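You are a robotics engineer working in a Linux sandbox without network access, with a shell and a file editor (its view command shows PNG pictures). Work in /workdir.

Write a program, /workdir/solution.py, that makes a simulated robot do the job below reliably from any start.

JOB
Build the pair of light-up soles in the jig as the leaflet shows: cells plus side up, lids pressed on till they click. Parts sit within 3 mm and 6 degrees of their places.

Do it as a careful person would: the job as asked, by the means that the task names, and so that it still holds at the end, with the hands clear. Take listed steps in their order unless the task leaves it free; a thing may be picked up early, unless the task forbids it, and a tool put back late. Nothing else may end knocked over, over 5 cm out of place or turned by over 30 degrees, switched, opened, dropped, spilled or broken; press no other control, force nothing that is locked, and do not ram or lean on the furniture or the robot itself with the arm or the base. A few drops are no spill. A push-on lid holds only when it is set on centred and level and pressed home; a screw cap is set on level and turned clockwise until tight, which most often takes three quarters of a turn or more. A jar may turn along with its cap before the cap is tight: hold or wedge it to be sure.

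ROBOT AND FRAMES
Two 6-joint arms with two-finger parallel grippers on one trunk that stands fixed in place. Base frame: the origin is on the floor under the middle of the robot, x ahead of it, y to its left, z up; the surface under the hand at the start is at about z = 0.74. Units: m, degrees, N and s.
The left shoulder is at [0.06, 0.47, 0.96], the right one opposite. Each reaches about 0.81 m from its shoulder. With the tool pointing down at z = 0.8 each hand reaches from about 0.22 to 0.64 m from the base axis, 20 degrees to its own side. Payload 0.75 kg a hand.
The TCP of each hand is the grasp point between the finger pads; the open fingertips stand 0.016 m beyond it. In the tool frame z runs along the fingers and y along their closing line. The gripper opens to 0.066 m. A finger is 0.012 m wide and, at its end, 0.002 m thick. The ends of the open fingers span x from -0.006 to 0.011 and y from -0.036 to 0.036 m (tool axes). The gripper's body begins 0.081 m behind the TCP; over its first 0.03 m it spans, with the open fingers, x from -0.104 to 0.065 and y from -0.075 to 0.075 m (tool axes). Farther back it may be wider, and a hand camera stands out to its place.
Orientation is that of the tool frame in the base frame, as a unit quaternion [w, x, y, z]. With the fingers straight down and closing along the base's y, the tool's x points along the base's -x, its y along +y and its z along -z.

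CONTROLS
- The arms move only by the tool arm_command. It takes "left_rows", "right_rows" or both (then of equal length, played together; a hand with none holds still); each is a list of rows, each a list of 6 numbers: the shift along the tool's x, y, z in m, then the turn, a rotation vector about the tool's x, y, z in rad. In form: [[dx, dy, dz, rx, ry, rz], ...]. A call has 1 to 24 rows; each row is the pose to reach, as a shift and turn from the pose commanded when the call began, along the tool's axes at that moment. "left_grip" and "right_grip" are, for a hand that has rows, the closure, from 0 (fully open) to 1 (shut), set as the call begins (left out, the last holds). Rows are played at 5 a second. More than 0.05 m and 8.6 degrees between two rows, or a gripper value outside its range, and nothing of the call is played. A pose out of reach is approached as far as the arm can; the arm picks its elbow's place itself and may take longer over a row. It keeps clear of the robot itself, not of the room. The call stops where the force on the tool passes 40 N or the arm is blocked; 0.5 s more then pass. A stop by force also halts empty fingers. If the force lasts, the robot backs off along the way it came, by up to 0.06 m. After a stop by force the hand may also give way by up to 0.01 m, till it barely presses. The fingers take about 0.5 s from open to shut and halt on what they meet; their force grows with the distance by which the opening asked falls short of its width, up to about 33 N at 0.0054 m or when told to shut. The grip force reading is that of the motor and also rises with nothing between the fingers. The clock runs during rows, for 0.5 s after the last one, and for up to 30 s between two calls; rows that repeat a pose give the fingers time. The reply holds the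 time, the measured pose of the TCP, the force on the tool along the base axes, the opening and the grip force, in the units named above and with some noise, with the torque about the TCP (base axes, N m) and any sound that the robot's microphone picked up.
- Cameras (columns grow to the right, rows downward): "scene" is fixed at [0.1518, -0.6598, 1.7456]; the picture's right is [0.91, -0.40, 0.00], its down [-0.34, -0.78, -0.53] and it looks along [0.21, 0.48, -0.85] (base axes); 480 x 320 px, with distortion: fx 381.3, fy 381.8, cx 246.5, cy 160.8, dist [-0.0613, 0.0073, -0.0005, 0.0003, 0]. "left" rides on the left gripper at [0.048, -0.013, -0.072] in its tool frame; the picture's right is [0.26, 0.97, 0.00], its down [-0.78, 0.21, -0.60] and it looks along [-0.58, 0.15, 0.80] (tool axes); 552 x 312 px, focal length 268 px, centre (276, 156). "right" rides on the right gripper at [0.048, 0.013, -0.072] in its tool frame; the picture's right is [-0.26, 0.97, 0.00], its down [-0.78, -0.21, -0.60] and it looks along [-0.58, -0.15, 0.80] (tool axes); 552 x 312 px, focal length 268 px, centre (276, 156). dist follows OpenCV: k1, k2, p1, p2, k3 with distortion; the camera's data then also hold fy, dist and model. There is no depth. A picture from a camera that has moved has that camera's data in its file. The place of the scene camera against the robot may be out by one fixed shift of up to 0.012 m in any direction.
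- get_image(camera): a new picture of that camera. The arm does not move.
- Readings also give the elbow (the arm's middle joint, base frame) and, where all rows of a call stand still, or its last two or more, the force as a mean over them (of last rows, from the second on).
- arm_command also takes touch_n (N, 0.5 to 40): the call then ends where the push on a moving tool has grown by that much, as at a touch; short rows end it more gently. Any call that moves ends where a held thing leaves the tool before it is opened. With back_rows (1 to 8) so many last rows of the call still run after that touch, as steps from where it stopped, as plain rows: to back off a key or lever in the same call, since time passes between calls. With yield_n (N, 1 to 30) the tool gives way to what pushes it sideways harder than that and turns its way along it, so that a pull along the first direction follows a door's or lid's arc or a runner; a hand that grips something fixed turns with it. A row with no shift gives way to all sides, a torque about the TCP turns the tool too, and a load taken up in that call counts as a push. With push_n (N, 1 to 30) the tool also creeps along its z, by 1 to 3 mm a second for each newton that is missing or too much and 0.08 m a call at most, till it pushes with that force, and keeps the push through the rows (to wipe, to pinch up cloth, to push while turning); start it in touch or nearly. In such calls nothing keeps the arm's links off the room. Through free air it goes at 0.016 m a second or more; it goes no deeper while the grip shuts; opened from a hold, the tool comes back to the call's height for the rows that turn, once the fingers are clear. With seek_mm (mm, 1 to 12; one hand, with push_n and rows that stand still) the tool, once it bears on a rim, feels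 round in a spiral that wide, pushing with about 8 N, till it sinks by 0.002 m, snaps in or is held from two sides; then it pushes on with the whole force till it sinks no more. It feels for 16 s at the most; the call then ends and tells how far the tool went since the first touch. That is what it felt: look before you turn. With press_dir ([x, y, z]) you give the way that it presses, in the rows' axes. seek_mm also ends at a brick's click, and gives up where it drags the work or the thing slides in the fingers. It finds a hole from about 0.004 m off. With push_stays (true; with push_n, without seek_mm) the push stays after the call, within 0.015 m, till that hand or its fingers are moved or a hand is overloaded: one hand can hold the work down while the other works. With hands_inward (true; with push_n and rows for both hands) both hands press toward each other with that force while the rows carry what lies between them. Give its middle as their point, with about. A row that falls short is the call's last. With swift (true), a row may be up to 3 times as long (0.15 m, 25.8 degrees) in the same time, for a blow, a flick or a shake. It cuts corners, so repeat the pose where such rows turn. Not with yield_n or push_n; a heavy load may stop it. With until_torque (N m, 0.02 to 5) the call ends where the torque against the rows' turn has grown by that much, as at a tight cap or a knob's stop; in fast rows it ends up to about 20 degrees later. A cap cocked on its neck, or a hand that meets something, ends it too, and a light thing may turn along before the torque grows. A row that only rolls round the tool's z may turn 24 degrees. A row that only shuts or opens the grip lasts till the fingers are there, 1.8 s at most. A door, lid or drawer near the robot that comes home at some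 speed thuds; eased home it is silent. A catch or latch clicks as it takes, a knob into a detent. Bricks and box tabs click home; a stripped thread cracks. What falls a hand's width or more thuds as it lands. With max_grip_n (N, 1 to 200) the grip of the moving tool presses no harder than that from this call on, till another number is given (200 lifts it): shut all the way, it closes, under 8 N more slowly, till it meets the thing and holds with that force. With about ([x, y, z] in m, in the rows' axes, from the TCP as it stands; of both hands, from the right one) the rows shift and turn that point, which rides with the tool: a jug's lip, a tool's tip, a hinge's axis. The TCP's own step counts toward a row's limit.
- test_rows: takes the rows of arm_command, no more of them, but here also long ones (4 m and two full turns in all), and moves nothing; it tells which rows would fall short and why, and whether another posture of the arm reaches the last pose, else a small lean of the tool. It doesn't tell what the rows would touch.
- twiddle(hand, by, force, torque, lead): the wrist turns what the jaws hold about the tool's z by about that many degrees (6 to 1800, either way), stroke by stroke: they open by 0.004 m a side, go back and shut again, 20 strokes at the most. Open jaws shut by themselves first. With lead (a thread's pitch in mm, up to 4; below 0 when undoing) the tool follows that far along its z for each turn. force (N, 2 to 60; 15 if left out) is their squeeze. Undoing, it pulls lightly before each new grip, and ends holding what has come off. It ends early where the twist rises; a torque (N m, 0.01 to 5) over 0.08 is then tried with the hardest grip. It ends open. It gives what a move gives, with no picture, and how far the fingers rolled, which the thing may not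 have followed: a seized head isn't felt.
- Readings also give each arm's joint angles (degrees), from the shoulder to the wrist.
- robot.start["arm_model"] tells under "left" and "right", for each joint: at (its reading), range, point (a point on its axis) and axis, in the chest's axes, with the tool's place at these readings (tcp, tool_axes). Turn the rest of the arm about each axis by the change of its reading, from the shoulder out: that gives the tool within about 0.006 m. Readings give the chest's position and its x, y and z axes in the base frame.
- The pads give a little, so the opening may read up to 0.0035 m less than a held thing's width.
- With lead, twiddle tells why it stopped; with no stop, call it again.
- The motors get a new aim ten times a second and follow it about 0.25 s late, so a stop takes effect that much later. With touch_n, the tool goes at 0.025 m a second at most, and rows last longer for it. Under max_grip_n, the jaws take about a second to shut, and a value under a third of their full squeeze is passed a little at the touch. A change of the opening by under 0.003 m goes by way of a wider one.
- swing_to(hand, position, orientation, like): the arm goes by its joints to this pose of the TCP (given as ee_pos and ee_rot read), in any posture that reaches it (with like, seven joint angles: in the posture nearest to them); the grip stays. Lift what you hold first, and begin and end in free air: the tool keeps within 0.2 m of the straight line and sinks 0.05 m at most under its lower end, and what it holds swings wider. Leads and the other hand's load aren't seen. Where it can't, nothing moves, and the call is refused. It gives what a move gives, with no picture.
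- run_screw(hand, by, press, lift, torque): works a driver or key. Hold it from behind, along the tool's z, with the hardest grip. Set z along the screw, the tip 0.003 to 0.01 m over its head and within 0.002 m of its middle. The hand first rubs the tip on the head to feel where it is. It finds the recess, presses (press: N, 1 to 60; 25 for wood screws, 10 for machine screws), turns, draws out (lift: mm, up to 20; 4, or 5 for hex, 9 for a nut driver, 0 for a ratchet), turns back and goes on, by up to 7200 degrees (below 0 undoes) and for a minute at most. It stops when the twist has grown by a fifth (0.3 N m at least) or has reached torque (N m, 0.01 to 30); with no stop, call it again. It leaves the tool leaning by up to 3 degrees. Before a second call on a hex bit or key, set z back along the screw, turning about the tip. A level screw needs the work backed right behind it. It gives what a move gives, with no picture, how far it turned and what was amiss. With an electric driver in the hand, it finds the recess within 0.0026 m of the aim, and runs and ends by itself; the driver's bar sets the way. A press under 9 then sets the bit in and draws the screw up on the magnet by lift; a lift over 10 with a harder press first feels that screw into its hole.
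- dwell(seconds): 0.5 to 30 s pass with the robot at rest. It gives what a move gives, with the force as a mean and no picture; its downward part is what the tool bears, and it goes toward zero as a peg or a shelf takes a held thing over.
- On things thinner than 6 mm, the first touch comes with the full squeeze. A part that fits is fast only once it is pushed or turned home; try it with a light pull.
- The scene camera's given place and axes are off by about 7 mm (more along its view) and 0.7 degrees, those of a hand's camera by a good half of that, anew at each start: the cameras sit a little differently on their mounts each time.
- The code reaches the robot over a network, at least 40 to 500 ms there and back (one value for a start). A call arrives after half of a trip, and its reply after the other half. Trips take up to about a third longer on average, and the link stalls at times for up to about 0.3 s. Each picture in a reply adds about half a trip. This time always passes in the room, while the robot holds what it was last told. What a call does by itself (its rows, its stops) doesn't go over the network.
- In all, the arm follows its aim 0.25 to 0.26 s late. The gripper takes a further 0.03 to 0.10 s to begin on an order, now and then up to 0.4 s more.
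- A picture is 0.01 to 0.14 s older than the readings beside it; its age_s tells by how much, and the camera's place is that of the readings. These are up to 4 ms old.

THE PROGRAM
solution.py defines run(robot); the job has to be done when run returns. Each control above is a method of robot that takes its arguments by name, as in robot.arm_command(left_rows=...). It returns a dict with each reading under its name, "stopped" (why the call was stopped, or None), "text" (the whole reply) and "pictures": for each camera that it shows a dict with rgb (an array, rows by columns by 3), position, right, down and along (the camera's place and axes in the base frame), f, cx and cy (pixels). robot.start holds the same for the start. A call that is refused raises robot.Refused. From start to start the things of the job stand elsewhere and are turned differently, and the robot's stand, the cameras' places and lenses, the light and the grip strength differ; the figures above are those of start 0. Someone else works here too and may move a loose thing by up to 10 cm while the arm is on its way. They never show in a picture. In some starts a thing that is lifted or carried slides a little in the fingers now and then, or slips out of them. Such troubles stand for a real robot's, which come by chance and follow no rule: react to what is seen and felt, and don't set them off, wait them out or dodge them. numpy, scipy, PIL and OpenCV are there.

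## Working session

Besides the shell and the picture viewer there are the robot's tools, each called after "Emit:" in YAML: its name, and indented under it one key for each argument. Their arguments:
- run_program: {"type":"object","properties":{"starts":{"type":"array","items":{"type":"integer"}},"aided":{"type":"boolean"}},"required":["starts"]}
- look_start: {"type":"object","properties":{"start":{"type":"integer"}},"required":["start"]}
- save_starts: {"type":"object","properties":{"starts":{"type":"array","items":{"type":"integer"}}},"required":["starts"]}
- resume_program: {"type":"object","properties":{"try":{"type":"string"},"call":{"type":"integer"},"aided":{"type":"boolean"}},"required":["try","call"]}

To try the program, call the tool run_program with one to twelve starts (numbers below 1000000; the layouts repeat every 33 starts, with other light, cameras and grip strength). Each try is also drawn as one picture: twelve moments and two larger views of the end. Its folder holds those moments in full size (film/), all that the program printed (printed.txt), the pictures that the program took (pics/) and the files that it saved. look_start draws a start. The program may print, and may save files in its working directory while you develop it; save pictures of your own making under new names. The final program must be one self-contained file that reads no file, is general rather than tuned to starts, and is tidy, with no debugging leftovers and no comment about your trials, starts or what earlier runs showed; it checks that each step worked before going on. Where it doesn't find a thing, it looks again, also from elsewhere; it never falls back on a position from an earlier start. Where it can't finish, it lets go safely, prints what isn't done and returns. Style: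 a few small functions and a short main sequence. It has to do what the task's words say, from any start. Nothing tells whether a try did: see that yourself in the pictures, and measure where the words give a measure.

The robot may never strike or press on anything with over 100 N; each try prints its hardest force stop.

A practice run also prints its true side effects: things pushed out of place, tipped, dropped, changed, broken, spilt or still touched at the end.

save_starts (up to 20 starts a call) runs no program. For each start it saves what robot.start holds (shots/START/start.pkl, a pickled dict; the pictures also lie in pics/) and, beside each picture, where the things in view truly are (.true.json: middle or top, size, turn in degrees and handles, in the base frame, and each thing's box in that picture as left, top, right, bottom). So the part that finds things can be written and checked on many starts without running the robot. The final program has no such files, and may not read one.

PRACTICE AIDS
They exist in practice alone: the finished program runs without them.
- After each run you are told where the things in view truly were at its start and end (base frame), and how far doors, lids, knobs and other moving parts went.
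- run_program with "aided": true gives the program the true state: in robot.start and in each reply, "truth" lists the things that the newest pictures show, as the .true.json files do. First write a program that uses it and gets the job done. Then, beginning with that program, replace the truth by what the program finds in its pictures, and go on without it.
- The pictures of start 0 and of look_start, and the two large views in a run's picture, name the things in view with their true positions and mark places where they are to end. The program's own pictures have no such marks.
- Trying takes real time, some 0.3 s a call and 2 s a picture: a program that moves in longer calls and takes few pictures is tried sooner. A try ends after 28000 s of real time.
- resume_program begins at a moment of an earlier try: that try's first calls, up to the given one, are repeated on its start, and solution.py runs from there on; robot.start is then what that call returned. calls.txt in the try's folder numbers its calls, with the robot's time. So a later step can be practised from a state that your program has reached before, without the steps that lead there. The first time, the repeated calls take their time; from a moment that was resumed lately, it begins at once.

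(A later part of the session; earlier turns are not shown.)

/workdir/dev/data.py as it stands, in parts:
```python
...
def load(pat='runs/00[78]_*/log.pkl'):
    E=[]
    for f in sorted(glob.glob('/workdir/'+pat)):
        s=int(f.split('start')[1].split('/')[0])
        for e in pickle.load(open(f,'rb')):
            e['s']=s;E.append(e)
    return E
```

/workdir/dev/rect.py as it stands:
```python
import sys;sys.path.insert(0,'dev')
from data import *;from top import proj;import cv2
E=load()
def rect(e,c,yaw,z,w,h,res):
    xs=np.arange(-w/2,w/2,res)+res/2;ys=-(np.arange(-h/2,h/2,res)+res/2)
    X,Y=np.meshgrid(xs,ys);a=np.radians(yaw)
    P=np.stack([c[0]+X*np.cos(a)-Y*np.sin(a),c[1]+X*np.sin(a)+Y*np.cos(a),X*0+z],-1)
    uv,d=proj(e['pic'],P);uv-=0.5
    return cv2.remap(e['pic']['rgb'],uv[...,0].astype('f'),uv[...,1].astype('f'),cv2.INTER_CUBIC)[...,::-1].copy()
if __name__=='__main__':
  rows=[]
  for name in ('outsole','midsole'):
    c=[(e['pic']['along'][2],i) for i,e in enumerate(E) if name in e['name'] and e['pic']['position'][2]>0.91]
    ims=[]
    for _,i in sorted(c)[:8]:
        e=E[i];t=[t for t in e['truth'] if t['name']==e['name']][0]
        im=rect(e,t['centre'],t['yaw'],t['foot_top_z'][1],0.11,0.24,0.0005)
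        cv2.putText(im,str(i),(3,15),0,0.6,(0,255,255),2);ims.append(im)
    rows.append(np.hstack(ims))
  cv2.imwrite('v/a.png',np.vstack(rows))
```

```bash
cd /workdir; ls; ls dev runs | head -80; cat dev/lib0.py; cat solution.py
```

```text
dev
pics
runs
shots
solution.py
start0
v
dev:
__pycache__
ba.py
ba2.py
crops.py
data.py
edge.py
err.pkl
err.py
err2.py
init_shapes.py
lib0.py
mont.py
rect.py
shapes0.pkl
st1.pkl
st2.pkl
top.py

runs:
003_start1
004_start0
005_start0
006_start0
006_start1
007_start0
007_start1
007_start14
007_start2
007_start22
007_start6
008_start12
008_start22
008_start6
008_start7
import numpy as np, os, sys, time
from scipy.spatial.transform import Rotation as Rot
def quat(q): return Rot.from_quat([q[1],q[2],q[3],q[0]]).as_matrix()
def wxyz(R):
    q=Rot.from_matrix(R).as_quat(); return [float(q[3]),float(q[0]),float(q[1]),float(q[2])]
DOWN=np.diag([-1.,1,-1])
def ori(yaw,lean): return Rot.from_euler('z',yaw,degrees=True).as_matrix()@Rot.from_euler('y',-lean,degrees=True).as_matrix()@DOWN
class Arm:
    def __init__(s,robot,h):
        s.r=robot;s.h=h;s.p=np.array(robot.start[h+'_ee_pos']);s.R=quat(robot.start[h+'_ee_rot'])
    def go(s,p,R,grip=None,hold=2,**k):
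        p=np.array(p,float)
        d=s.R.T@(p-s.p); rv=Rot.from_matrix(s.R.T@R).as_rotvec()
        n=int(max(1,np.ceil(np.linalg.norm(d)/0.04),np.ceil(np.linalg.norm(rv)/0.145)))
        rows=[list(np.r_[d,rv]*min(1,(i+1)/n)) for i in range(min(24,n+hold))]
        a={s.h+'_rows':rows}
        if grip is not None:a[s.h+'_grip']=grip
        o=s.r.arm_command(**a,**k); s.p=p;s.R=R
        print(s.h,'cmd',p.round(4),'err',(np.array(o[s.h+'_ee_pos'])-p).round(4),np.degrees(Rot.from_matrix(quat(o[s.h+'_ee_rot'])@R.T).as_rotvec()).round(2),o['stopped'],o['time'],o[s.h+'_wrist_force'],o[s.h+'_joint angles'])
        s.o=o
        return o
    def campose(s,pos,yaw,lean):
        R=ori(yaw,lean); c=np.array([0.048,-0.013 if s.h=='left' else 0.013,-0.072])
        return np.array(pos)-R@c,R
    def aim(s,target,dist,yaw,lean,off=(0,0)):
        R=ori(yaw,lean); sg=1 if s.h=='left' else -1
        c=np.array([0.048,-0.013*sg,-0.072]); a=np.array([-0.58,0.15*sg,0.8]);dn=np.array([-0.78,0.21*sg,-0.6])
        v=a+dn*off[1]; v/=np.linalg.norm(v)
        return np.array(target)-R@(c+dist*v),R

def Rz(a): c,s=np.cos(a),np.sin(a); return np.array([[c,-s,0],[s,c,0],[0,0,1.]])
def Ry(a): c,s=np.cos(a),np.sin(a); return np.array([[c,0,s],[0,1,0],[-s,0,c]])
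L1,L2,L3,OFF=0.3058,0.3,0.1997,np.radians(11.22)
def fk(h,q):
    "q: heading, shoulder, elbow, roll, pitch, roll (rad)"
    S=np.array([0.06,0.47 if h=='left' else -0.47,0.96])
    A=Rz(q[0]); e=S+A@Ry(q[1]+OFF)@[0,0,L1]; F=A@Ry(q[1]+q[2]); w=e+F@[0,0,L2]
    R=F@Rz(q[3])@Ry(q[4])@Rz(q[5])
    return w+R[:,2]*L3,R
def ik(h,p,R):
    S=np.array([0.06,0.47 if h=='left' else -0.47,0.96])
    w=p-R[:,2]*L3-S; d=np.linalg.norm(w); a=np.arctan2(w[1],w[0])
    if d>L1+L2: return None
    up=np.arctan2(np.hypot(w[0],w[1]),w[2])-np.arccos((L1*L1+d*d-L2*L2)/(2*L1*d))
    fo=up+np.arccos((d*d-L1*L1-L2*L2)/(2*L1*L2))
    M=(Rz(a)@Ry(fo)).T@R
    return np.array([a,up-OFF,fo-up+OFF,np.arctan2(M[1,2],M[0,2]),np.arccos(M[2,2]),np.arctan2(M[2,1],-M[2,0])])
def meas(o,h): return np.array(o[h+'_ee_pos']),quat(o[h+'_ee_rot'])
LO=np.radians([-170,-100,20,-170,8,-170]);HI=np.radians([170,68,170,170,120,170])
def okq(q): return q is not None and (q>LO).all() and (q<HI).all()
def jmove(A,p,R,grip=None,hold=2):
    "joint-space move"
    q0=ik(A.h,A.p,A.R);q1=ik(A.h,np.array(p),R)
    n=1
    while True:
        W=[fk(A.h,q0+(q1-q0)*i/n) for i in range(n+1)]
        if all(np.linalg.norm(a[0]-b[0])<0.048 and Rot.from_matrix(a[1].T@b[1]).magnitude()<0.148 for a,b in zip(W,W[1:])):break
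        n+=1
    W=W[1:]+[W[-1]]*hold
    for i in range(0,len(W),24):
        rows=[list(np.r_[A.R.T@(a-A.p),Rot.from_matrix(A.R.T@b).as_rotvec()]) for a,b in W[i:i+24]]
        a={A.h+'_rows':rows}
        if grip is not None:a[A.h+'_grip']=grip
        o=A.r.arm_command(**a);A.p,A.R=W[i:i+24][-1]
        if o['stopped'] or 'short' in o['text']: print(o['stopped'],[l for l in o['text'].split('\n') if 'short' in l]); A.p,A.R=meas(o,A.h)
    A.o=o
    return o
def hand(head,lean,spin):
    "lean toward heading; spin about tool z"
    return ori(head,lean)@Rz(np.radians(spin))
def aimR(h,target,dist,R,off=(0,0)):
    sg=1 if h=='left' else -1
    c=np.array([0.048,-0.013*sg,-0.072]); a=np.array([-0.58,0.15*sg,0.8]);dn=np.array([-0.78,0.21*sg,-0.6]);rt=np.array([0.26*sg,0.97,0])
    v=a+dn*off[1]+rt*off[0]; v/=np.linalg.norm(v)
    return np.array(target)-R@(c+dist*v)
import sys; sys.path.insert(0,'/workdir/dev')
from lib0 import *
import pickle
JIG={0:(0.39,0),1:(0.445,0.1),2:(0.43,-0.09),3:(0.55,0.19),4:(0.43,-0.02),6:(0.5,0.05),7:(0.49,0.07),12:(0.51,0.07),14:(0.45,0.02),17:(0.44,0.04),18:(0.44,0.02),22:(0.49,0.2)}
def up(A): jmove(A,A.p-A.R[:,2]*0.07,A.R,hold=0)
def run(robot):
    s=int(os.getcwd().split('start')[-1]);rng=np.random.default_rng(s)
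    arms={h:Arm(robot,h) for h in ('left','right')}
    T=robot.start['truth'];log=[];t0=time.time()
    park={'left':[0.3,0.45,1.0],'right':[0.3,-0.45,1.0]}
    for h in arms: jmove(arms[h],park[h],ori(0,0))
    for h,A in arms.items():
        S=np.array([0.06,0.47 if h=='left' else -0.47])
        tg=[(np.r_[JIG[s],0.75],0.26,'jig')]*4
        for t in T:
            if (t['centre'][1]>0)==(h=='left') and t['centre'][0]>0.25:
                tg+=[(np.array(t['centre']),0.21,t['name']),(np.array(t['centre'])+np.r_[np.array([-np.sin(np.radians(t['yaw'])),np.cos(np.radians(t['yaw']))])*rng.choice([-.05,.05]),0],0.14,t['name'])] if t['size'][1]>0.1 else [(np.array(t['centre']),0.125,t['name'])]*3
        for c,dist,name in tg:
            rad=np.degrees(np.arctan2(c[1]-S[1],c[0]-S[0]))
            for k in range(300):
                flip=rng.random()<0.5
                R=hand(rad+rng.uniform(-40,40),rng.uniform(0,30) if flip else rng.uniform(-15,20),rng.uniform(-25,25)+180*flip)
                p=aimR(h,c,dist*(rng.uniform(0.75,1.1) if name=='jig' else rng.uniform(0.9,1.1)),R,(0,-0.15 if dist<0.2 else -0.1))
                pts=p+(R@np.array([[x,y,z] for x in (-.104,.065) for y in (-.075,.075) for z in (-.081,-.16)]).T).T
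                if okq(ik(h,p,R)) and okq(ik(h,p-R[:,2]*0.07,R)) and p[2]>0.776 and pts[:,2].min()>0.79 and all(a[0]<0.6 or (a[0]<0.72 and abs(a[1]-JIG[s][1])>0.36) for a in pts) and all(a[0]>0.2 or a[2]>0.86 for a in np.vstack([pts,p])):break
            else: continue
            if A.p[2]<0.88: up(A)
            if p[2]<0.88: jmove(A,p-R[:,2]*0.07,R,hold=0)
            o=jmove(A,p,R)
            im=robot.get_image(camera=h)
            log.append(dict(h=h,name=name,pic=im['pictures'][h],o={k:v for k,v in o.items() if k not in('truth','text')},truth=im['truth'],cmd=(p,R)))
        up(A);jmove(A,park[h],ori(0,0))
    pickle.dump(log,open('log.pkl','wb'))
    print('real',time.time()-t0,len(log))
```

```bash
cd /workdir; cat dev/edge.py; cat dev/ba2.py; cat dev/data.py; cat dev/top.py; cat dev/mont.py
```

```text
import numpy as np,cv2
from scipy.spatial.transform import Rotation as Rot
from scipy.ndimage import gaussian_filter1d
F,CX,CY=267.7,275.5,155.5
def resample(P,n,sm=0):
    P=np.array(P,float)
    if np.sum(P[:,0]*np.roll(P[:,1],-1)-P[:,1]*np.roll(P[:,0],-1))<0:P=P[::-1]
    Q=np.vstack([P,P[:1]]);s=np.r_[0,np.cumsum(np.linalg.norm(np.diff(Q,axis=0),axis=1))]
    if n is None: n=int(s[-1]/0.1)
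    t=np.linspace(0,s[-1],n,endpoint=False);R=np.stack([np.interp(t,s,Q[:,k]) for k in(0,1)],1)
    return gaussian_filter1d(R,sm/(s[-1]/n),axis=0,mode='wrap') if sm else R
def normals(P):
    t=np.roll(P,-1,0)-np.roll(P,1,0);t/=np.linalg.norm(t,axis=1)[:,None];return np.stack([t[:,1],-t[:,0]],1)
def rrect(w,h,r,n,c=(0,0)):
    a=np.linspace(0,np.pi/2,20);P=[]
    for k,(sx,sy) in enumerate(((1,1),(-1,1),(-1,-1),(1,-1))):
        P+=list(np.stack([sx*(w/2-r)+r*np.cos(a+k*np.pi/2),sy*(h/2-r)+r*np.sin(a+k*np.pi/2)],1))
    return resample(np.array(P)+c,n)
def circ(r,n): a=np.arange(n)*2*np.pi/n;return np.stack([np.cos(a),np.sin(a)],1)*r
def pix(X,f=F): return np.stack([f*X[...,0]/X[...,2]+CX,f*X[...,1]/X[...,2]+CY],-1)
def fingermask(rgb):
    g=cv2.GaussianBlur(rgb,(0,0),1.0).max(2);m=(g<52).astype('u1')
    m=cv2.morphologyEx(m,cv2.MORPH_OPEN,np.ones((5,5),'u1'))
    n,lab=cv2.connectedComponents(m);keep=np.unique(lab[-3:]);keep=keep[keep>0]
    return cv2.dilate(np.isin(lab,keep).astype('u1'),np.ones((9,9),'u1'))
def samp(img,uv): return cv2.remap(img,uv[...,0].astype('f'),uv[...,1].astype('f'),cv2.INTER_CUBIC,borderMode=cv2.BORDER_REPLICATE)
def profile(img,uv,n,reach):
    k=np.arange(-reach-1,reach+1.01,0.5);t=np.stack([-n[:,1],n[:,0]],1)
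    pr=sum(samp(img,uv[:,None]+k[None,:,None]*n[:,None]+s*t[:,None]) for s in(-1,0,1))/3
    return k[2:-2],(pr[:,4:]-pr[:,:-4]+pr[:,3:-1]-pr[:,1:-3])/3
def peak(k,g,sigma):
    loc=(g[:,1:-1]>=g[:,:-2])&(g[:,1:-1]>g[:,2:])
    s=g[:,1:-1]*loc*np.exp(-0.5*(k[1:-1]/sigma)**2);j=s.argmax(1)+1;i=np.arange(len(g))
    a,b,c=g[i,j-1],g[i,j],g[i,j+1]
    return k[j]+0.25*(a-c)/np.minimum(a-2*b+c,-1e-6),b*(s.max(1)>0)
def inside(uv,mask,m=4):
    ok=(uv[:,0]>m)&(uv[:,0]<551-m)&(uv[:,1]>m)&(uv[:,1]<311-m)
    i=np.clip(np.nan_to_num(uv).round().astype(int),0,[551,311]);return ok&(mask[i[:,1],i[:,0]]==0)
def imgnormal(X,N):
    T=N; uv=pix(X); return uv
import sys;sys.path.insert(0,'dev')
from ba import *
E=load();prep(E);st=pickle.load(open('dev/st1.pkl','rb'))
rng=np.random.default_rng(0)
# jig pose per start: score over poses with nominal cameras
def gradmap(e):
    g=cv2.GaussianBlur(e['img'],(0,0),3);return np.sqrt((cv2.Sobel(g,-1,1,0)**2+cv2.Sobel(g,-1,0,1)**2).sum(2))*(cv2.dilate(e['mask'],np.ones((9,9)))==0)
for s in sorted({e['s'] for e in E}):
    L=[e for e in E if e['s']==s and e['name']=='jig'];G=[np.minimum(gradmap(e),60) for e in L];o=st['O'][(s,'jig')];best=(0,)
    for dx in range(-30,31,3):
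      for dy in range(-30,31,3):
        for da in (-3,0,3):
            o['p']=o['p0']+[dx,dy,da];W=np.vstack([c[3][::3] for c in contours(st,o)]);sc=0
            for e,g in zip(L,G):
                uv=pix((W-e['c0'][1])@e['c0'][0].T);ok=inside(uv,e['mask']);uv=uv[ok].astype(int);sc+=g[uv[:,1],uv[:,0]].sum()
            if sc>best[0]:best=(sc,o['p'].copy())
    o['p']=best[1];o['p0']=best[1].copy();print(s,best)
for i,e in enumerate(E):
    if e['name']=='jig':
        c,a,b=search(st,e,[st['O'][(e['s'],'jig')]],6)
        if a>0.3*b and a>100: st['C'][i]=c
        print(i,a,b,end='; ')
C=st['C'];st['C']={i:c for i,c in C.items() if E[i]['name']=='jig'};st['kinds']=['jig']
for r in (5,4,3,2.5): bundle(st,E,r,['plate','pocket'])
C.update(st['C']);st['C']=C;st['kinds']=['jig','outsole','midsole']
for r in (10,8,6,4,3,2.5,2): bundle(st,E,r,list(st['S']) if r<5 else [])
pickle.dump(st,open('dev/st2.pkl','wb'))
L=[i for i in st['C'] if E[i]['name']=='jig'][::5][:9];ims=[draw(st,E[i],st['C'][i],objs_of(st,E[i])) for i in L]
cv2.imwrite('v/a.png',np.vstack([np.hstack(ims[i:i+3]) for i in range(0,9,3)]))
print(st['Z'],{k:np.ptp(v,axis=0) for k,v in st['S'].items()},{k:o['p'] for k,o in st['O'].items() if k[1]=='jig'})
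import pickle,glob,numpy as np
def load(pat='runs/00[78]_*/log.pkl'):
    E=[]
    for f in sorted(glob.glob('/workdir/'+pat)):
        s=int(f.split('start')[1].split('/')[0])
        for e in pickle.load(open(f,'rb')):
            e['s']=s;E.append(e)
    return E
import cv2,numpy as np,pickle,json
def proj(c,P):
    R=np.array([c['right'],c['down'],c['along']]);X=(P-np.array(c['position']))@R.T
    x=X[...,0]/X[...,2];y=X[...,1]/X[...,2]
    if 'dist' in c:
        k1,k2,p1,p2,k3=c['dist'];r=x*x+y*y;s=1+k1*r+k2*r*r+k3*r**3
        x,y=x*s+2*p1*x*y+p2*(r+2*x*x),y*s+p1*(r+2*y*y)+2*p2*x*y
    return np.stack([c['f']*x+c['cx'],c.get('fy',c['f'])*y+c['cy']],-1),X[...,2]
def top(c,x0,x1,y0,y1,res,z=0.75):
    xs=np.arange(x1,x0,-res);ys=np.arange(y1,y0,-res)
    P=np.stack(np.broadcast_arrays(xs[:,None],ys[None,:],z),-1)
    uv,d=proj(c,P);uv[d<0]=-10
    return cv2.remap(c['rgb'],uv[...,0].astype('f'),uv[...,1].astype('f'),cv2.INTER_CUBIC)
if __name__=='__main__':
    ims=[]
    for s in range(33):
        d=pickle.load(open(f'shots/{s}/start.pkl','rb'))
        a=[top(d['pictures'][k],0.15,0.8,-0.3,0.3,0.0025) for k in ('scene','left','right')]
        im=a[0].copy()
        for b in a[1:]:
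            m=(im.max(2)<75)&(b.max(2)>45); im[m]=b[m]
        im=im[...,::-1].copy()
        for x in (0.3,0.4,0.5,0.6): cv2.line(im,(0,int((0.8-x)/0.0025)),(240,int((0.8-x)/0.0025)),(0,255,0) if x==0.5 else (0,140,0),1)
        for y in (-.1,0,.1): cv2.line(im,(int((0.3-y)/0.0025),0),(int((0.3-y)/0.0025),260),(0,255,0) if y==0 else (0,140,0),1)
        for y in (-.47,.47): cv2.circle(im,(int((0.3-y)/0.0025),int(0.74/0.0025)),int(0.6/0.0025),(0,0,255),1)
        cv2.putText(im,str(s),(3,15),0,0.6,(0,255,255),2)
        ims.append(im)
    while len(ims)%7: ims.append(ims[0]*0)
    cv2.imwrite('v/a.png',np.vstack([np.hstack(ims[i:i+7]) for i in range(0,len(ims),7)]))
import cv2,numpy as np,glob,sys,os
def mont(files,out,cols=3,scale=1,rot=True):
    ims=[]
    for x in files:
        im=cv2.imread(x)
        if rot and 'scene' not in x: im=im[::-1,::-1].copy()
        if 'scene' in x: im=cv2.resize(im,(552,312))
        if scale!=1: im=cv2.resize(im,None,fx=scale,fy=scale,interpolation=cv2.INTER_CUBIC)
        cv2.putText(im,os.path.basename(x)[:-4],(4,14),0,0.5,(0,255,255),1)
        ims.append(im)
    while len(ims)%cols: ims.append(ims[0]*0)
    cv2.imwrite(out,np.vstack([np.hstack(ims[i:i+cols]) for i in range(0,len(ims),cols)]))
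if __name__=='__main__':
    d=sys.argv[1];a,b=int(sys.argv[2]),int(sys.argv[3]);cols=int(sys.argv[4]) if len(sys.argv)>4 else 3
    sc=float(sys.argv[5]) if len(sys.argv)>5 else 1
    f=sorted(glob.glob(d+'/pics/*.png'),key=lambda x:int(os.path.basename(x).split('_')[0]))
    print(len(f))
    mont(f[a:b],sys.argv[6] if len(sys.argv)>6 else '/workdir/v/a.png',cols,sc)
```

View /workdir/start0/pics/000_scene.png

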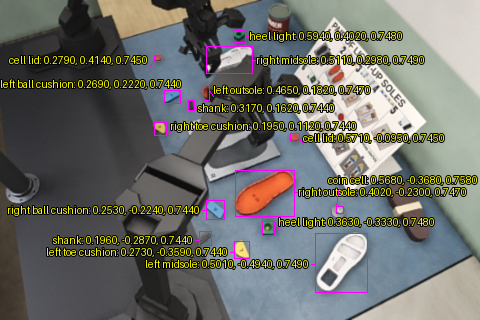

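```bash
cd /workdir; cat dev/ba.py; cat dev/init_shapes.py | head -60; cat dev/err2.py
```

```text
import sys;sys.path.insert(0,'dev')
from data import *;from edge import *
import scipy.sparse as sp,scipy.sparse.linalg as sl
np.set_printoptions(precision=2,suppress=True,linewidth=200)
# everything in mm
def rot2(a): a=np.radians(a);return np.array([[np.cos(a),-np.sin(a)],[np.sin(a),np.cos(a)]])
JIG={0:(0.39,0),1:(0.445,0.1),2:(0.43,-0.09),3:(0.55,0.19),4:(0.43,-0.02),6:(0.5,0.05),7:(0.49,0.07),12:(0.51,0.07),14:(0.45,0.02),17:(0.44,0.04),18:(0.44,0.02),22:(0.49,0.2)}
# contour: name -> (height key, sign (+1 top face inside), mirrored copy)
KIND={'outsole':[('out','zout',1,1),('outI','zout',-1,1)],'midsole':[('mid','zmid',1,1)]+[(k,'zmid',-1,1) for k in('toeP','ballP','shankP','heelP')],
 'jig':[('plate','zjig',1,1),('pocket','zjig',-1,1),('pocket','zjig',-1,-1)],'toe cushion':[('toe','zcush',1,1)],'ball cushion':[('ball','zcush',1,1)],
 'heel light':[('light','zlight',1,1),('well','zlight',-1,1)],'shank':[('shank','zshank',1,1),('rib','zrib',1,1)],'cell lid':[('lid','zlid',1,1)],'coin cell':[('cell','zcell',1,1),('rest','zrest',1,1)]}
def contours(st,o):
    for name,zk,sg,m in KIND[o['kind']]:
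        P=st['S'][name];N=normals(P);m=m*o['m'];M=np.array([m,1]);R=rot2(o['p'][2])
        W=np.c_[(P*M)@R.T+o['p'][:2],np.full(len(P),740+st['Z'][zk])]
        yield name,zk,sg,W,np.c_[(N*M)@R.T,np.zeros(len(P))]
def observe(st,e,c,o,reach):
    R,t=c
    for name,zk,sg,W,N in contours(st,o):
        X=(W-t)@R.T
        if X[:,2].min()<40: continue
        uv=pix(X);T=np.cross([0,0,1],N)@R.T;tt=pix(X+0.1*T)-uv;n=np.stack([tt[:,1],-tt[:,0]],1);n/=np.linalg.norm(n,axis=1)[:,None]
        n*=np.sign(np.sum((pix(X+0.1*N@R.T)-uv)*n,1))[:,None]*sg
        ok=inside(uv,e['mask'])&(X[:,2]<400)&((t[2]-W[:,2])/np.linalg.norm(X,axis=1)>0.5)
        if name in('shank',): ok&=np.sum((t-W)*N,1)<0
        if name=='rest': ok&=np.sum((t-W)*N,1)>-0.25*X[:,2]
        if ok.sum()<5: continue
        k,g=profile(e['img'],uv[ok],n[ok],reach)
        if name in('out','outI','mid','toeP','ballP','shankP','heelP','well'): g=np.linalg.norm(g,axis=2)*(g[...,0]<0 if name[:3]=='out' else g[...,1]<0)
        else: g=np.linalg.norm(g,axis=2)
        yield name,zk,sg,np.flatnonzero(ok),W[ok],N[ok],X[ok],uv[ok],n[ok],k,g
def camjac(X,n):
    G=np.stack([n[:,0]*F/X[:,2],n[:,1]*F/X[:,2],-(n[:,0]*X[:,0]+n[:,1]*X[:,1])*F/X[:,2]**2],1)
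    return G,np.c_[-G,np.cross(X,G)]   # dX = -dt + w x X  (camera axes)
def upd(c,d):
    R,t=c;return Rot.from_rotvec(d[3:]).as_matrix()@R,t+R.T@d[:3]
def camprior(e,c):
    "residual of the pose against the reading, about a point 110 mm in front"
    R0,t0=e['c0'];R,t=c;a=np.array([0,0,110.])
    r=np.r_[R@(t+R.T@a-t0-R0.T@a),Rot.from_matrix(R@R0.T).as_rotvec()]
    J=np.eye(6);J[:3,3:]=np.array([[0,-110,0],[110,0,0],[0,0,0]])
    s=np.array([7,7,7,.05,.05,.05]);return r/s,J/s[:,None]
def fitcam(st,e,c,objs,reaches):
    for reach in reaches:
        r,J=camprior(e,c);H=J.T@J;b=-J.T@r;sc=0;cnt=0
        ob=[x for o in objs for x in observe(st,e,c,o,reach)]
        if not ob: return c,0,0
        Js=np.vstack([camjac(x[6],x[8])[1] for x in ob]);d,g=map(np.concatenate,zip(*[peak(x[9],x[10],reach*0.7) for x in ob]))
        dl=np.zeros(6)
        for it in range(4):
            w=np.minimum(g/15,1)/(1+((d-Js@dl)/(reach*(0.6 if it==0 else 0.25)))**2)**2/(reach*0.25)**2
            dl=np.linalg.solve(H+Js.T@(Js*w[:,None]),b+Js.T@(w*d))
        c=upd(c,dl)
    return c,np.sum((abs(d-Js@dl)<1)&(g>6)),len(d)
def objs_of(st,e): return [st['O'][k] for k in e['keys'] if st['O'][k]['kind'] in st['kinds']]
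def prep(E):
    for e in E:
        p=e['pic'];e['img']=p['rgb'].astype('f');e['mask']=fingermask(p['rgb'])
        R=np.array([p['right'],p['down'],p['along']]);u,_,v=np.linalg.svd(R);e['c0']=(u@v,np.array(p['position'])*1000)
        e['keys']=[(e['s'],'jig')]+list({(e['s'],t['name'].replace('cell rest','coin cell'),t['centre'][0],t['centre'][1]) for t in e['truth'] if t['name']!='sole leaflet'})
def bundle(st,E,reach,free,smooth=1.0):
    idx={};n=0
    def var(k,m):
        nonlocal n
        if k not in idx: idx[k]=n;n+=m
        return idx[k]
    I=[];Jx=[];V=[];B=[];row=0;stat={}
    def add(cols,vals,rhs):
        nonlocal row
        m=len(rhs);I.append(np.repeat(np.arange(row,row+m),cols.shape[1]));Jx.append(cols.ravel());V.append(vals.ravel());B.append(rhs);row+=m
    for i,e in enumerate(E):
        if i not in st['C']: continue
        c=st['C'][i];ci=var(('c',i),6);r,J=(st['prior'](e,c) if 'prior' in st else camprior(e,c));add(np.tile(ci+np.arange(6),(6,1)),J,-r)
        for key in e['keys']:
            o=st['O'][key]
            if o['kind'] not in st['kinds']: continue
            for name,zk,sg,j,W,N,X,uv,nn,k,g in observe(st,e,c,o,reach):
                d,g=peak(k,g,reach*0.7);G,Jc=camjac(X,nn);Gw=G@c[0]
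                w=np.sqrt(np.minimum(g/15,1)*(g>4))/(1+(d/(reach*0.35))**2)/0.5
                Jo=np.c_[Gw[:,:2],np.radians(1)*(Gw[:,1]*(W[:,0]-o['p'][0])-Gw[:,0]*(W[:,1]-o['p'][1]))]
                oi=var(('o',key),3);si=var(('s',name),len(st['S'][name]));zi=var(('z',zk),1);bi=var(('b',e['s'],e['h']),1);fi=var('f',1)
                d=d-st['bias'].get((e['s'],e['h']),0)
                cols=np.c_[np.tile(np.r_[ci+np.arange(6),oi+np.arange(3),zi,fi],(len(j),1)),si+j]
                add(cols,np.c_[Jc,Jo,Gw[:,2],np.sum((uv-[CX,CY])*nn,1)/F,np.sum(Gw*N,1)]*w[:,None],d*w)
                stat.setdefault(name,[]).append(d[g>4])
    one=lambda c,v,r:add(np.array([[c]]),np.array([[v]],float),np.array([r*v],float))
    for k,i0 in list(idx.items()):
        if k=='f': one(i0,st.get('fw',1e3),0)
        elif k[0]=='o':
            o=st['O'][k[1]];s=(300,300,100) if o['kind']=='jig' else (.3,.3,.3)
            for a in range(3): one(i0+a,1/s[a],o['p0'][a]-o['p'][a])
        elif k[0]=='z': one(i0,1e3 if k[1]=='zout' else 1,0)
        elif k[0]=='b': one(i0,1,0)
        elif k[0]=='s':
            m=len(st['S'][k[1]]);j=np.arange(m)
            add(i0+np.stack([j,(j+1)%m,(j+2)%m],1),np.tile([1.,-2,1],(m,1))*smooth*8,np.zeros(m))
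            add(i0+j[:,None],np.ones((m,1))*(0.05 if k[1] in free else 100),np.zeros(m))
    A=sp.csr_matrix((np.concatenate(V),(np.concatenate(I),np.concatenate(Jx))),shape=(row,n));b=np.concatenate(B)
    x=sl.spsolve((A.T@A).tocsc(),A.T@b)
    for k,i0 in idx.items():
        if k=='f': st['df']=x[i0]
        elif k[0]=='c': st['C'][k[1]]=upd(st['C'][k[1]],x[i0:i0+6])
        elif k[0]=='o': st['O'][k[1]]['p']=st['O'][k[1]]['p']+x[i0:i0+3]
        elif k[0]=='z': st['Z'][k[1]]+=x[i0]
        elif k[0]=='s':
            P=st['S'][k[1]];st['S'][k[1]]=P+normals(P)*x[i0:i0+len(P),None]
    print('reach',reach,{k:round(float(np.median(abs(np.concatenate(v)))),2) for k,v in stat.items()},'df',round(st['df'],2))
def draw(st,e,c,objs,sc=1):
    im=cv2.resize(e['pic']['rgb'][...,::-1],None,fx=sc,fy=sc,interpolation=cv2.INTER_CUBIC)
    for o in objs:
        for x in observe(st,e,c,o,2):
            for p in x[7]: cv2.circle(im,tuple((((p+.5)*sc-.5)*16).astype(int)),int(8*sc**.5),(0,255,0),-1,cv2.LINE_AA,4)
    return im
def search(st,e,objs,tries=14,rng=np.random.default_rng(0)):
    best=None
    for k in range(tries):
        c=e['c0']
        if k: c=upd(c,np.r_[rng.normal(0,3,3),rng.normal(0,.025,3)])
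        r=fitcam(st,e,c,objs,(12,9,6,4,3,3))
        if best is None or r[1]>best[1]: best=r
        if best[1]>0.85*best[2] and k>1: break
    return best
if __name__=='__main__':
    E=load();prep(E)
    S=pickle.load(open('dev/shapes0.pkl','rb'))
    for k in('mid','toeP','ballP','shankP','heelP'): S[k]=S[k]@rot2(2.2).T
    S['mid']-= (d:=(S['mid'].max(0)+S['mid'].min(0))/2)
    for k in('toeP','ballP','shankP','heelP'): S[k]-=d
    S['out']=S['mid']+3.7*normals(S['mid']);S['outI']=S['mid']+0.8*normals(S['mid']);S['pocket']=S['out']+normals(S['out'])-[50,0]
    S['plate']=rrect(218,229,0.3,200);S['ball']=S['ballP']-normals(S['ballP']);S['ball']-=(S['ball'].max(0)+S['ball'].min(0))/2
    S['light']=rrect(31,37,4,64);S['well']=circ(11,36);S['shank']=rrect(16,40,3,56);S['rib']=rrect(5,32,0.3,36);S['lid']=circ(13,40);S['cell']=circ(10,32);S['rest']=circ(20,48)
    st=dict(S=S,Z=dict(zout=14,zmid=18,zjig=10,zcush=9,zlight=16,zshank=7,zrib=9,zlid=9.5,zcell=19.2,zrest=4),O={},C={},kinds=['outsole','midsole'],bias={})
    for e in E:
        st['O'].setdefault((e['s'],'jig'),dict(kind='jig',m=1,p=np.r_[np.array(JIG[e['s']])*1000,-90.],p0=np.r_[np.array(JIG[e['s']])*1000,-90.]))
        for t in e['truth']:
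            nm=t['name'].replace('cell rest','coin cell');p=np.r_[np.array(t['centre'][:2])*1000,t['yaw']]
            st['O'].setdefault((e['s'],nm,*t['centre'][:2]),dict(kind=nm.replace('left ','').replace('right ',''),m=-1 if 'right' in nm else 1,p=p,p0=p))
    for i,e in enumerate(E):
        if 'sole' in e['name']:
            c,a,b=search(st,e,objs_of(st,e))
            if a>0.4*b and a>100: st['C'][i]=c
            print(i,a,b,end='; ')
    for r in (4,3,3,2.5,2.5,2): bundle(st,E,r,list(S))
    pickle.dump(st,open('dev/st1.pkl','wb'))
    L=list(st['C'])[::3][:12];ims=[draw(st,E[i],st['C'][i],objs_of(st,E[i])) for i in L]
    cv2.imwrite('v/a.png',np.vstack([np.hstack(ims[i:i+3]) for i in range(0,12,3)]))
    print(st['Z'],{k:np.ptp(v,axis=0) for k,v in st['S'].items()})
import sys;sys.path.insert(0,'dev')
from rect import *
from scipy.ndimage import gaussian_filter1d
def resample(P,n,sm=0):
    P=np.array(P,float)
    if np.sum(P[:,0]*np.roll(P[:,1],-1)-P[:,1]*np.roll(P[:,0],-1))<0:P=P[::-1]
    Q=np.vstack([P,P[:1]]);s=np.r_[0,np.cumsum(np.linalg.norm(np.diff(Q,axis=0),axis=1))]
    if n is None: n=int(s[-1]/0.1)
    t=np.linspace(0,s[-1],n,endpoint=False);R=np.stack([np.interp(t,s,Q[:,k]) for k in(0,1)],1)
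    return gaussian_filter1d(R,sm/(s[-1]/n),axis=0,mode='wrap') if sm else R
def outline(i,fn,w,h,res=0.00025):
    e=E[i];t=[t for t in e['truth'] if t['name']==e['name']][0]
    im=rect(e,t['centre'],t['yaw'],t['foot_top_z'][1],w,h,res).astype(float)
    m=fn(im[...,2],im[...,1],im[...,0]).astype('u1')
    c=max(cv2.findContours(m,cv2.RETR_EXTERNAL,cv2.CHAIN_APPROX_NONE)[0],key=cv2.contourArea)[:,0].astype(float)
    return np.stack([(c[:,0]+.5)*res-w/2,h/2-(c[:,1]+.5)*res],1)*1000
def box(P,size):
    c=(P.max(0)+P.min(0))/2;k=np.array(size)/np.ptp(P,axis=0)
    return lambda Q:(np.array(Q)-c)*k
S={}
P=outline(55,lambda r,g,b:r>1.6*b,0.11,0.24);S['out']=resample(resample(box(P,(78,194))(P),None,1.5),160)
P=outline(34,lambda r,g,b:r>160,0.11,0.24);f=box(P,(71,186.5));mir=np.array([-1,1])
S['mid']=resample(resample(f(P)*mir,None,1.5),160)
px=lambda L:f([((x-110)*.5,(720-y)*.5) for x,y in L])*mir
for k,L,n in (('toeP',[(43,598),(52,572),(65,552),(80,544),(97,545),(118,560),(138,585),(149,616)],70),('ballP',[(42,621),(151,637),(156,660),(156,693),(54,679),(47,660)],80),('shankP',[(85,703),(122,703),(125,787),(87,787)],60),('heelP',[(76,800),(141,798),(146,876),(79,880)],72)):
    S[k]=resample(resample(px(L),None,1.8),n)
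for name,fn,size,n in (('toe',lambda r,g,b:(r>2*b)&(g>130),(49,35),64),('ball',lambda r,g,b:b>2.2*r,(53,36),72)):
    i=sorted((e['pic']['along'][2],i) for i,e in enumerate(E) if e['name']==f'left {name} cushion' and e['s']!=7)[0][1]
    P=outline(i,fn,0.08,0.08);print(name,i,np.ptp(P,axis=0));S[name]=resample(resample(box(P,size)(P),None,0.8),n)
pickle.dump(S,open('dev/shapes0.pkl','wb'))
im=np.zeros((900,900,3),'u1')
for k,P in S.items():
    o=(650,450) if k in('toe','ball') else (250,450)
    cv2.polylines(im,[(P*[4,-4]+o).astype('i4')],True,(255,255,255))
e=E[5]
r=rect(e,[0.39,0,0],-90,0.75,0.3,0.3,1/3000);cv2.imwrite('v/a.png',np.hstack([im,r[:900,:900]]))
import sys;sys.path.insert(0,'dev')
from lib0 import *
import pickle
from scipy.optimize import least_squares
np.set_printoptions(precision=2,suppress=True,linewidth=200)
D=pickle.load(open('dev/err.pkl','rb'))
def res(x,h,L,g=None):
    r=[]
    for q,w,d,R,p,n in L:
        dq=np.radians(x[:6]).copy()
        if g is not None:
            a=np.sin(q[1]+OFF);b=np.sin(q[1]+q[2]);c=np.hypot(R[0,2],R[1,2])*np.sign(R[0,2]*np.cos(q[0])+R[1,2]*np.sin(q[0]))
            dq[1]+=np.radians(g[0]*a+g[1]*b+g[2]*c);dq[2]+=np.radians(g[3]*b+g[4]*c);dq[4]+=np.radians(g[5]*c)
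        p2,R2=fk(h,q+dq)
        p2=p2+R2@x[6:9]/1000;R2=R2@Rot.from_rotvec(np.radians(x[9:12])).as_matrix()
        r.append(np.r_[(p2-p)*1000-d,np.degrees(Rot.from_matrix(R2@R.T@Rot.from_rotvec(-w).as_matrix()).as_rotvec())*3])
    return np.array(r)
K=list(D)
for g in (None,'fit'):
    if g:
        f=lambda y:np.concatenate([np.r_[res(y[6+12*i:18+12*i],k[1],D[k],y[:6]).ravel(),y[12+12*i:15+12*i]/10,y[15+12*i:18+12*i]*1.5] for i,k in enumerate(K)])
        sp=np.zeros((len(f(np.zeros(6+12*len(K)))),6+12*len(K)),bool);sp[:,:6]=1;r0=0
        for i,k in enumerate(K): n=6*len(D[k])+6;sp[r0:r0+n,6+12*i:18+12*i]=1;r0+=n
        y=least_squares(f,np.r_[np.zeros(6),np.concatenate(X)],jac_sparsity=sp,max_nfev=15).x;g=y[:6];print('g',g)
    X=[]
    for k in K:
        x=least_squares(lambda x:np.r_[res(x,k[1],D[k],g).ravel(),x[6:9]/10,x[9:]*1.5],np.zeros(12)).x;X.append(x)
        print(k,len(D[k]),x[:6],x[6:9],x[9:],'rms',res(x,k[1],D[k],g).std(0)/[1,1,1,3,3,3])
    print(np.std(X,0),np.mean(X,0))
```

```bash
cd /workdir; python3 dev/mont.py runs/008_start12 0 12 3; python3 -c "
import sys;sys.path.insert(0,'dev')
from data import *
E=load()
import collections
print(collections.Counter((e['s'],e['name']) for e in E))
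"
```

```text
46
Counter({(0, 'jig'): 14, (1, 'jig'): 14, (2, 'jig'): 14, (12, 'jig'): 8, (6, 'jig'): 8, (7, 'jig'): 8, (12, 'shank'): 6, (12, 'heel light'): 6, (22, 'shank'): 6, (22, 'cell lid'): 6, (6, 'shank'): 6, (6, 'heel light'): 6, (6, 'cell lid'): 6, (7, 'shank'): 6, (7, 'heel light'): 6, (7, 'coin cell'): 6, (22, 'jig'): 4, (12, 'right toe cushion'): 3, (12, 'cell lid'): 3, (12, 'left toe cushion'): 3, (12, 'right ball cushion'): 3, (12, 'coin cell'): 3, (22, 'left ball cushion'): 3, (22, 'right toe cushion'): 3, (22, 'left toe cushion'): 3, (22, 'coin cell'): 3, (22, 'cell rest'): 3, (6, 'left ball cushion'): 3, (6, 'right ball cushion'): 3, (6, 'right toe cushion'): 3, (6, 'left toe cushion'): 3, (6, 'coin cell'): 3, (7, 'left ball cushion'): 3, (7, 'left toe cushion'): 3, (7, 'cell lid'): 3, (7, 'right ball cushion'): 3, (0, 'left outsole'): 2, (0, 'coin cell'): 2, (0, 'right midsole'): 2, (0, 'left midsole'): 2, (0, 'right outsole'): 2, (1, 'left outsole'): 2, (1, 'right midsole'): 2, (1, 'left midsole'): 2, (1, 'right outsole'): 2, (2, 'left outsole'): 2, (2, 'right midsole'): 2, (2, 'left midsole'): 2, (2, 'right outsole'): 2, (12, 'left outsole'): 2, (12, 'right midsole'): 2, (12, 'left midsole'): 2, (12, 'right outsole'): 2, (22, 'right midsole'): 2, (22, 'left midsole'): 2, (22, 'right outsole'): 2, (6, 'left outsole'): 2, (6, 'right midsole'): 2, (6, 'left midsole'): 2, (7, 'right midsole'): 2, (7, 'left midsole'): 2, (7, 'right outsole'): 2, (1, 'coin cell'): 1, (2, 'coin cell'): 1, (22, 'heel light'): 1, (6, 'right outsole'): 1})
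```

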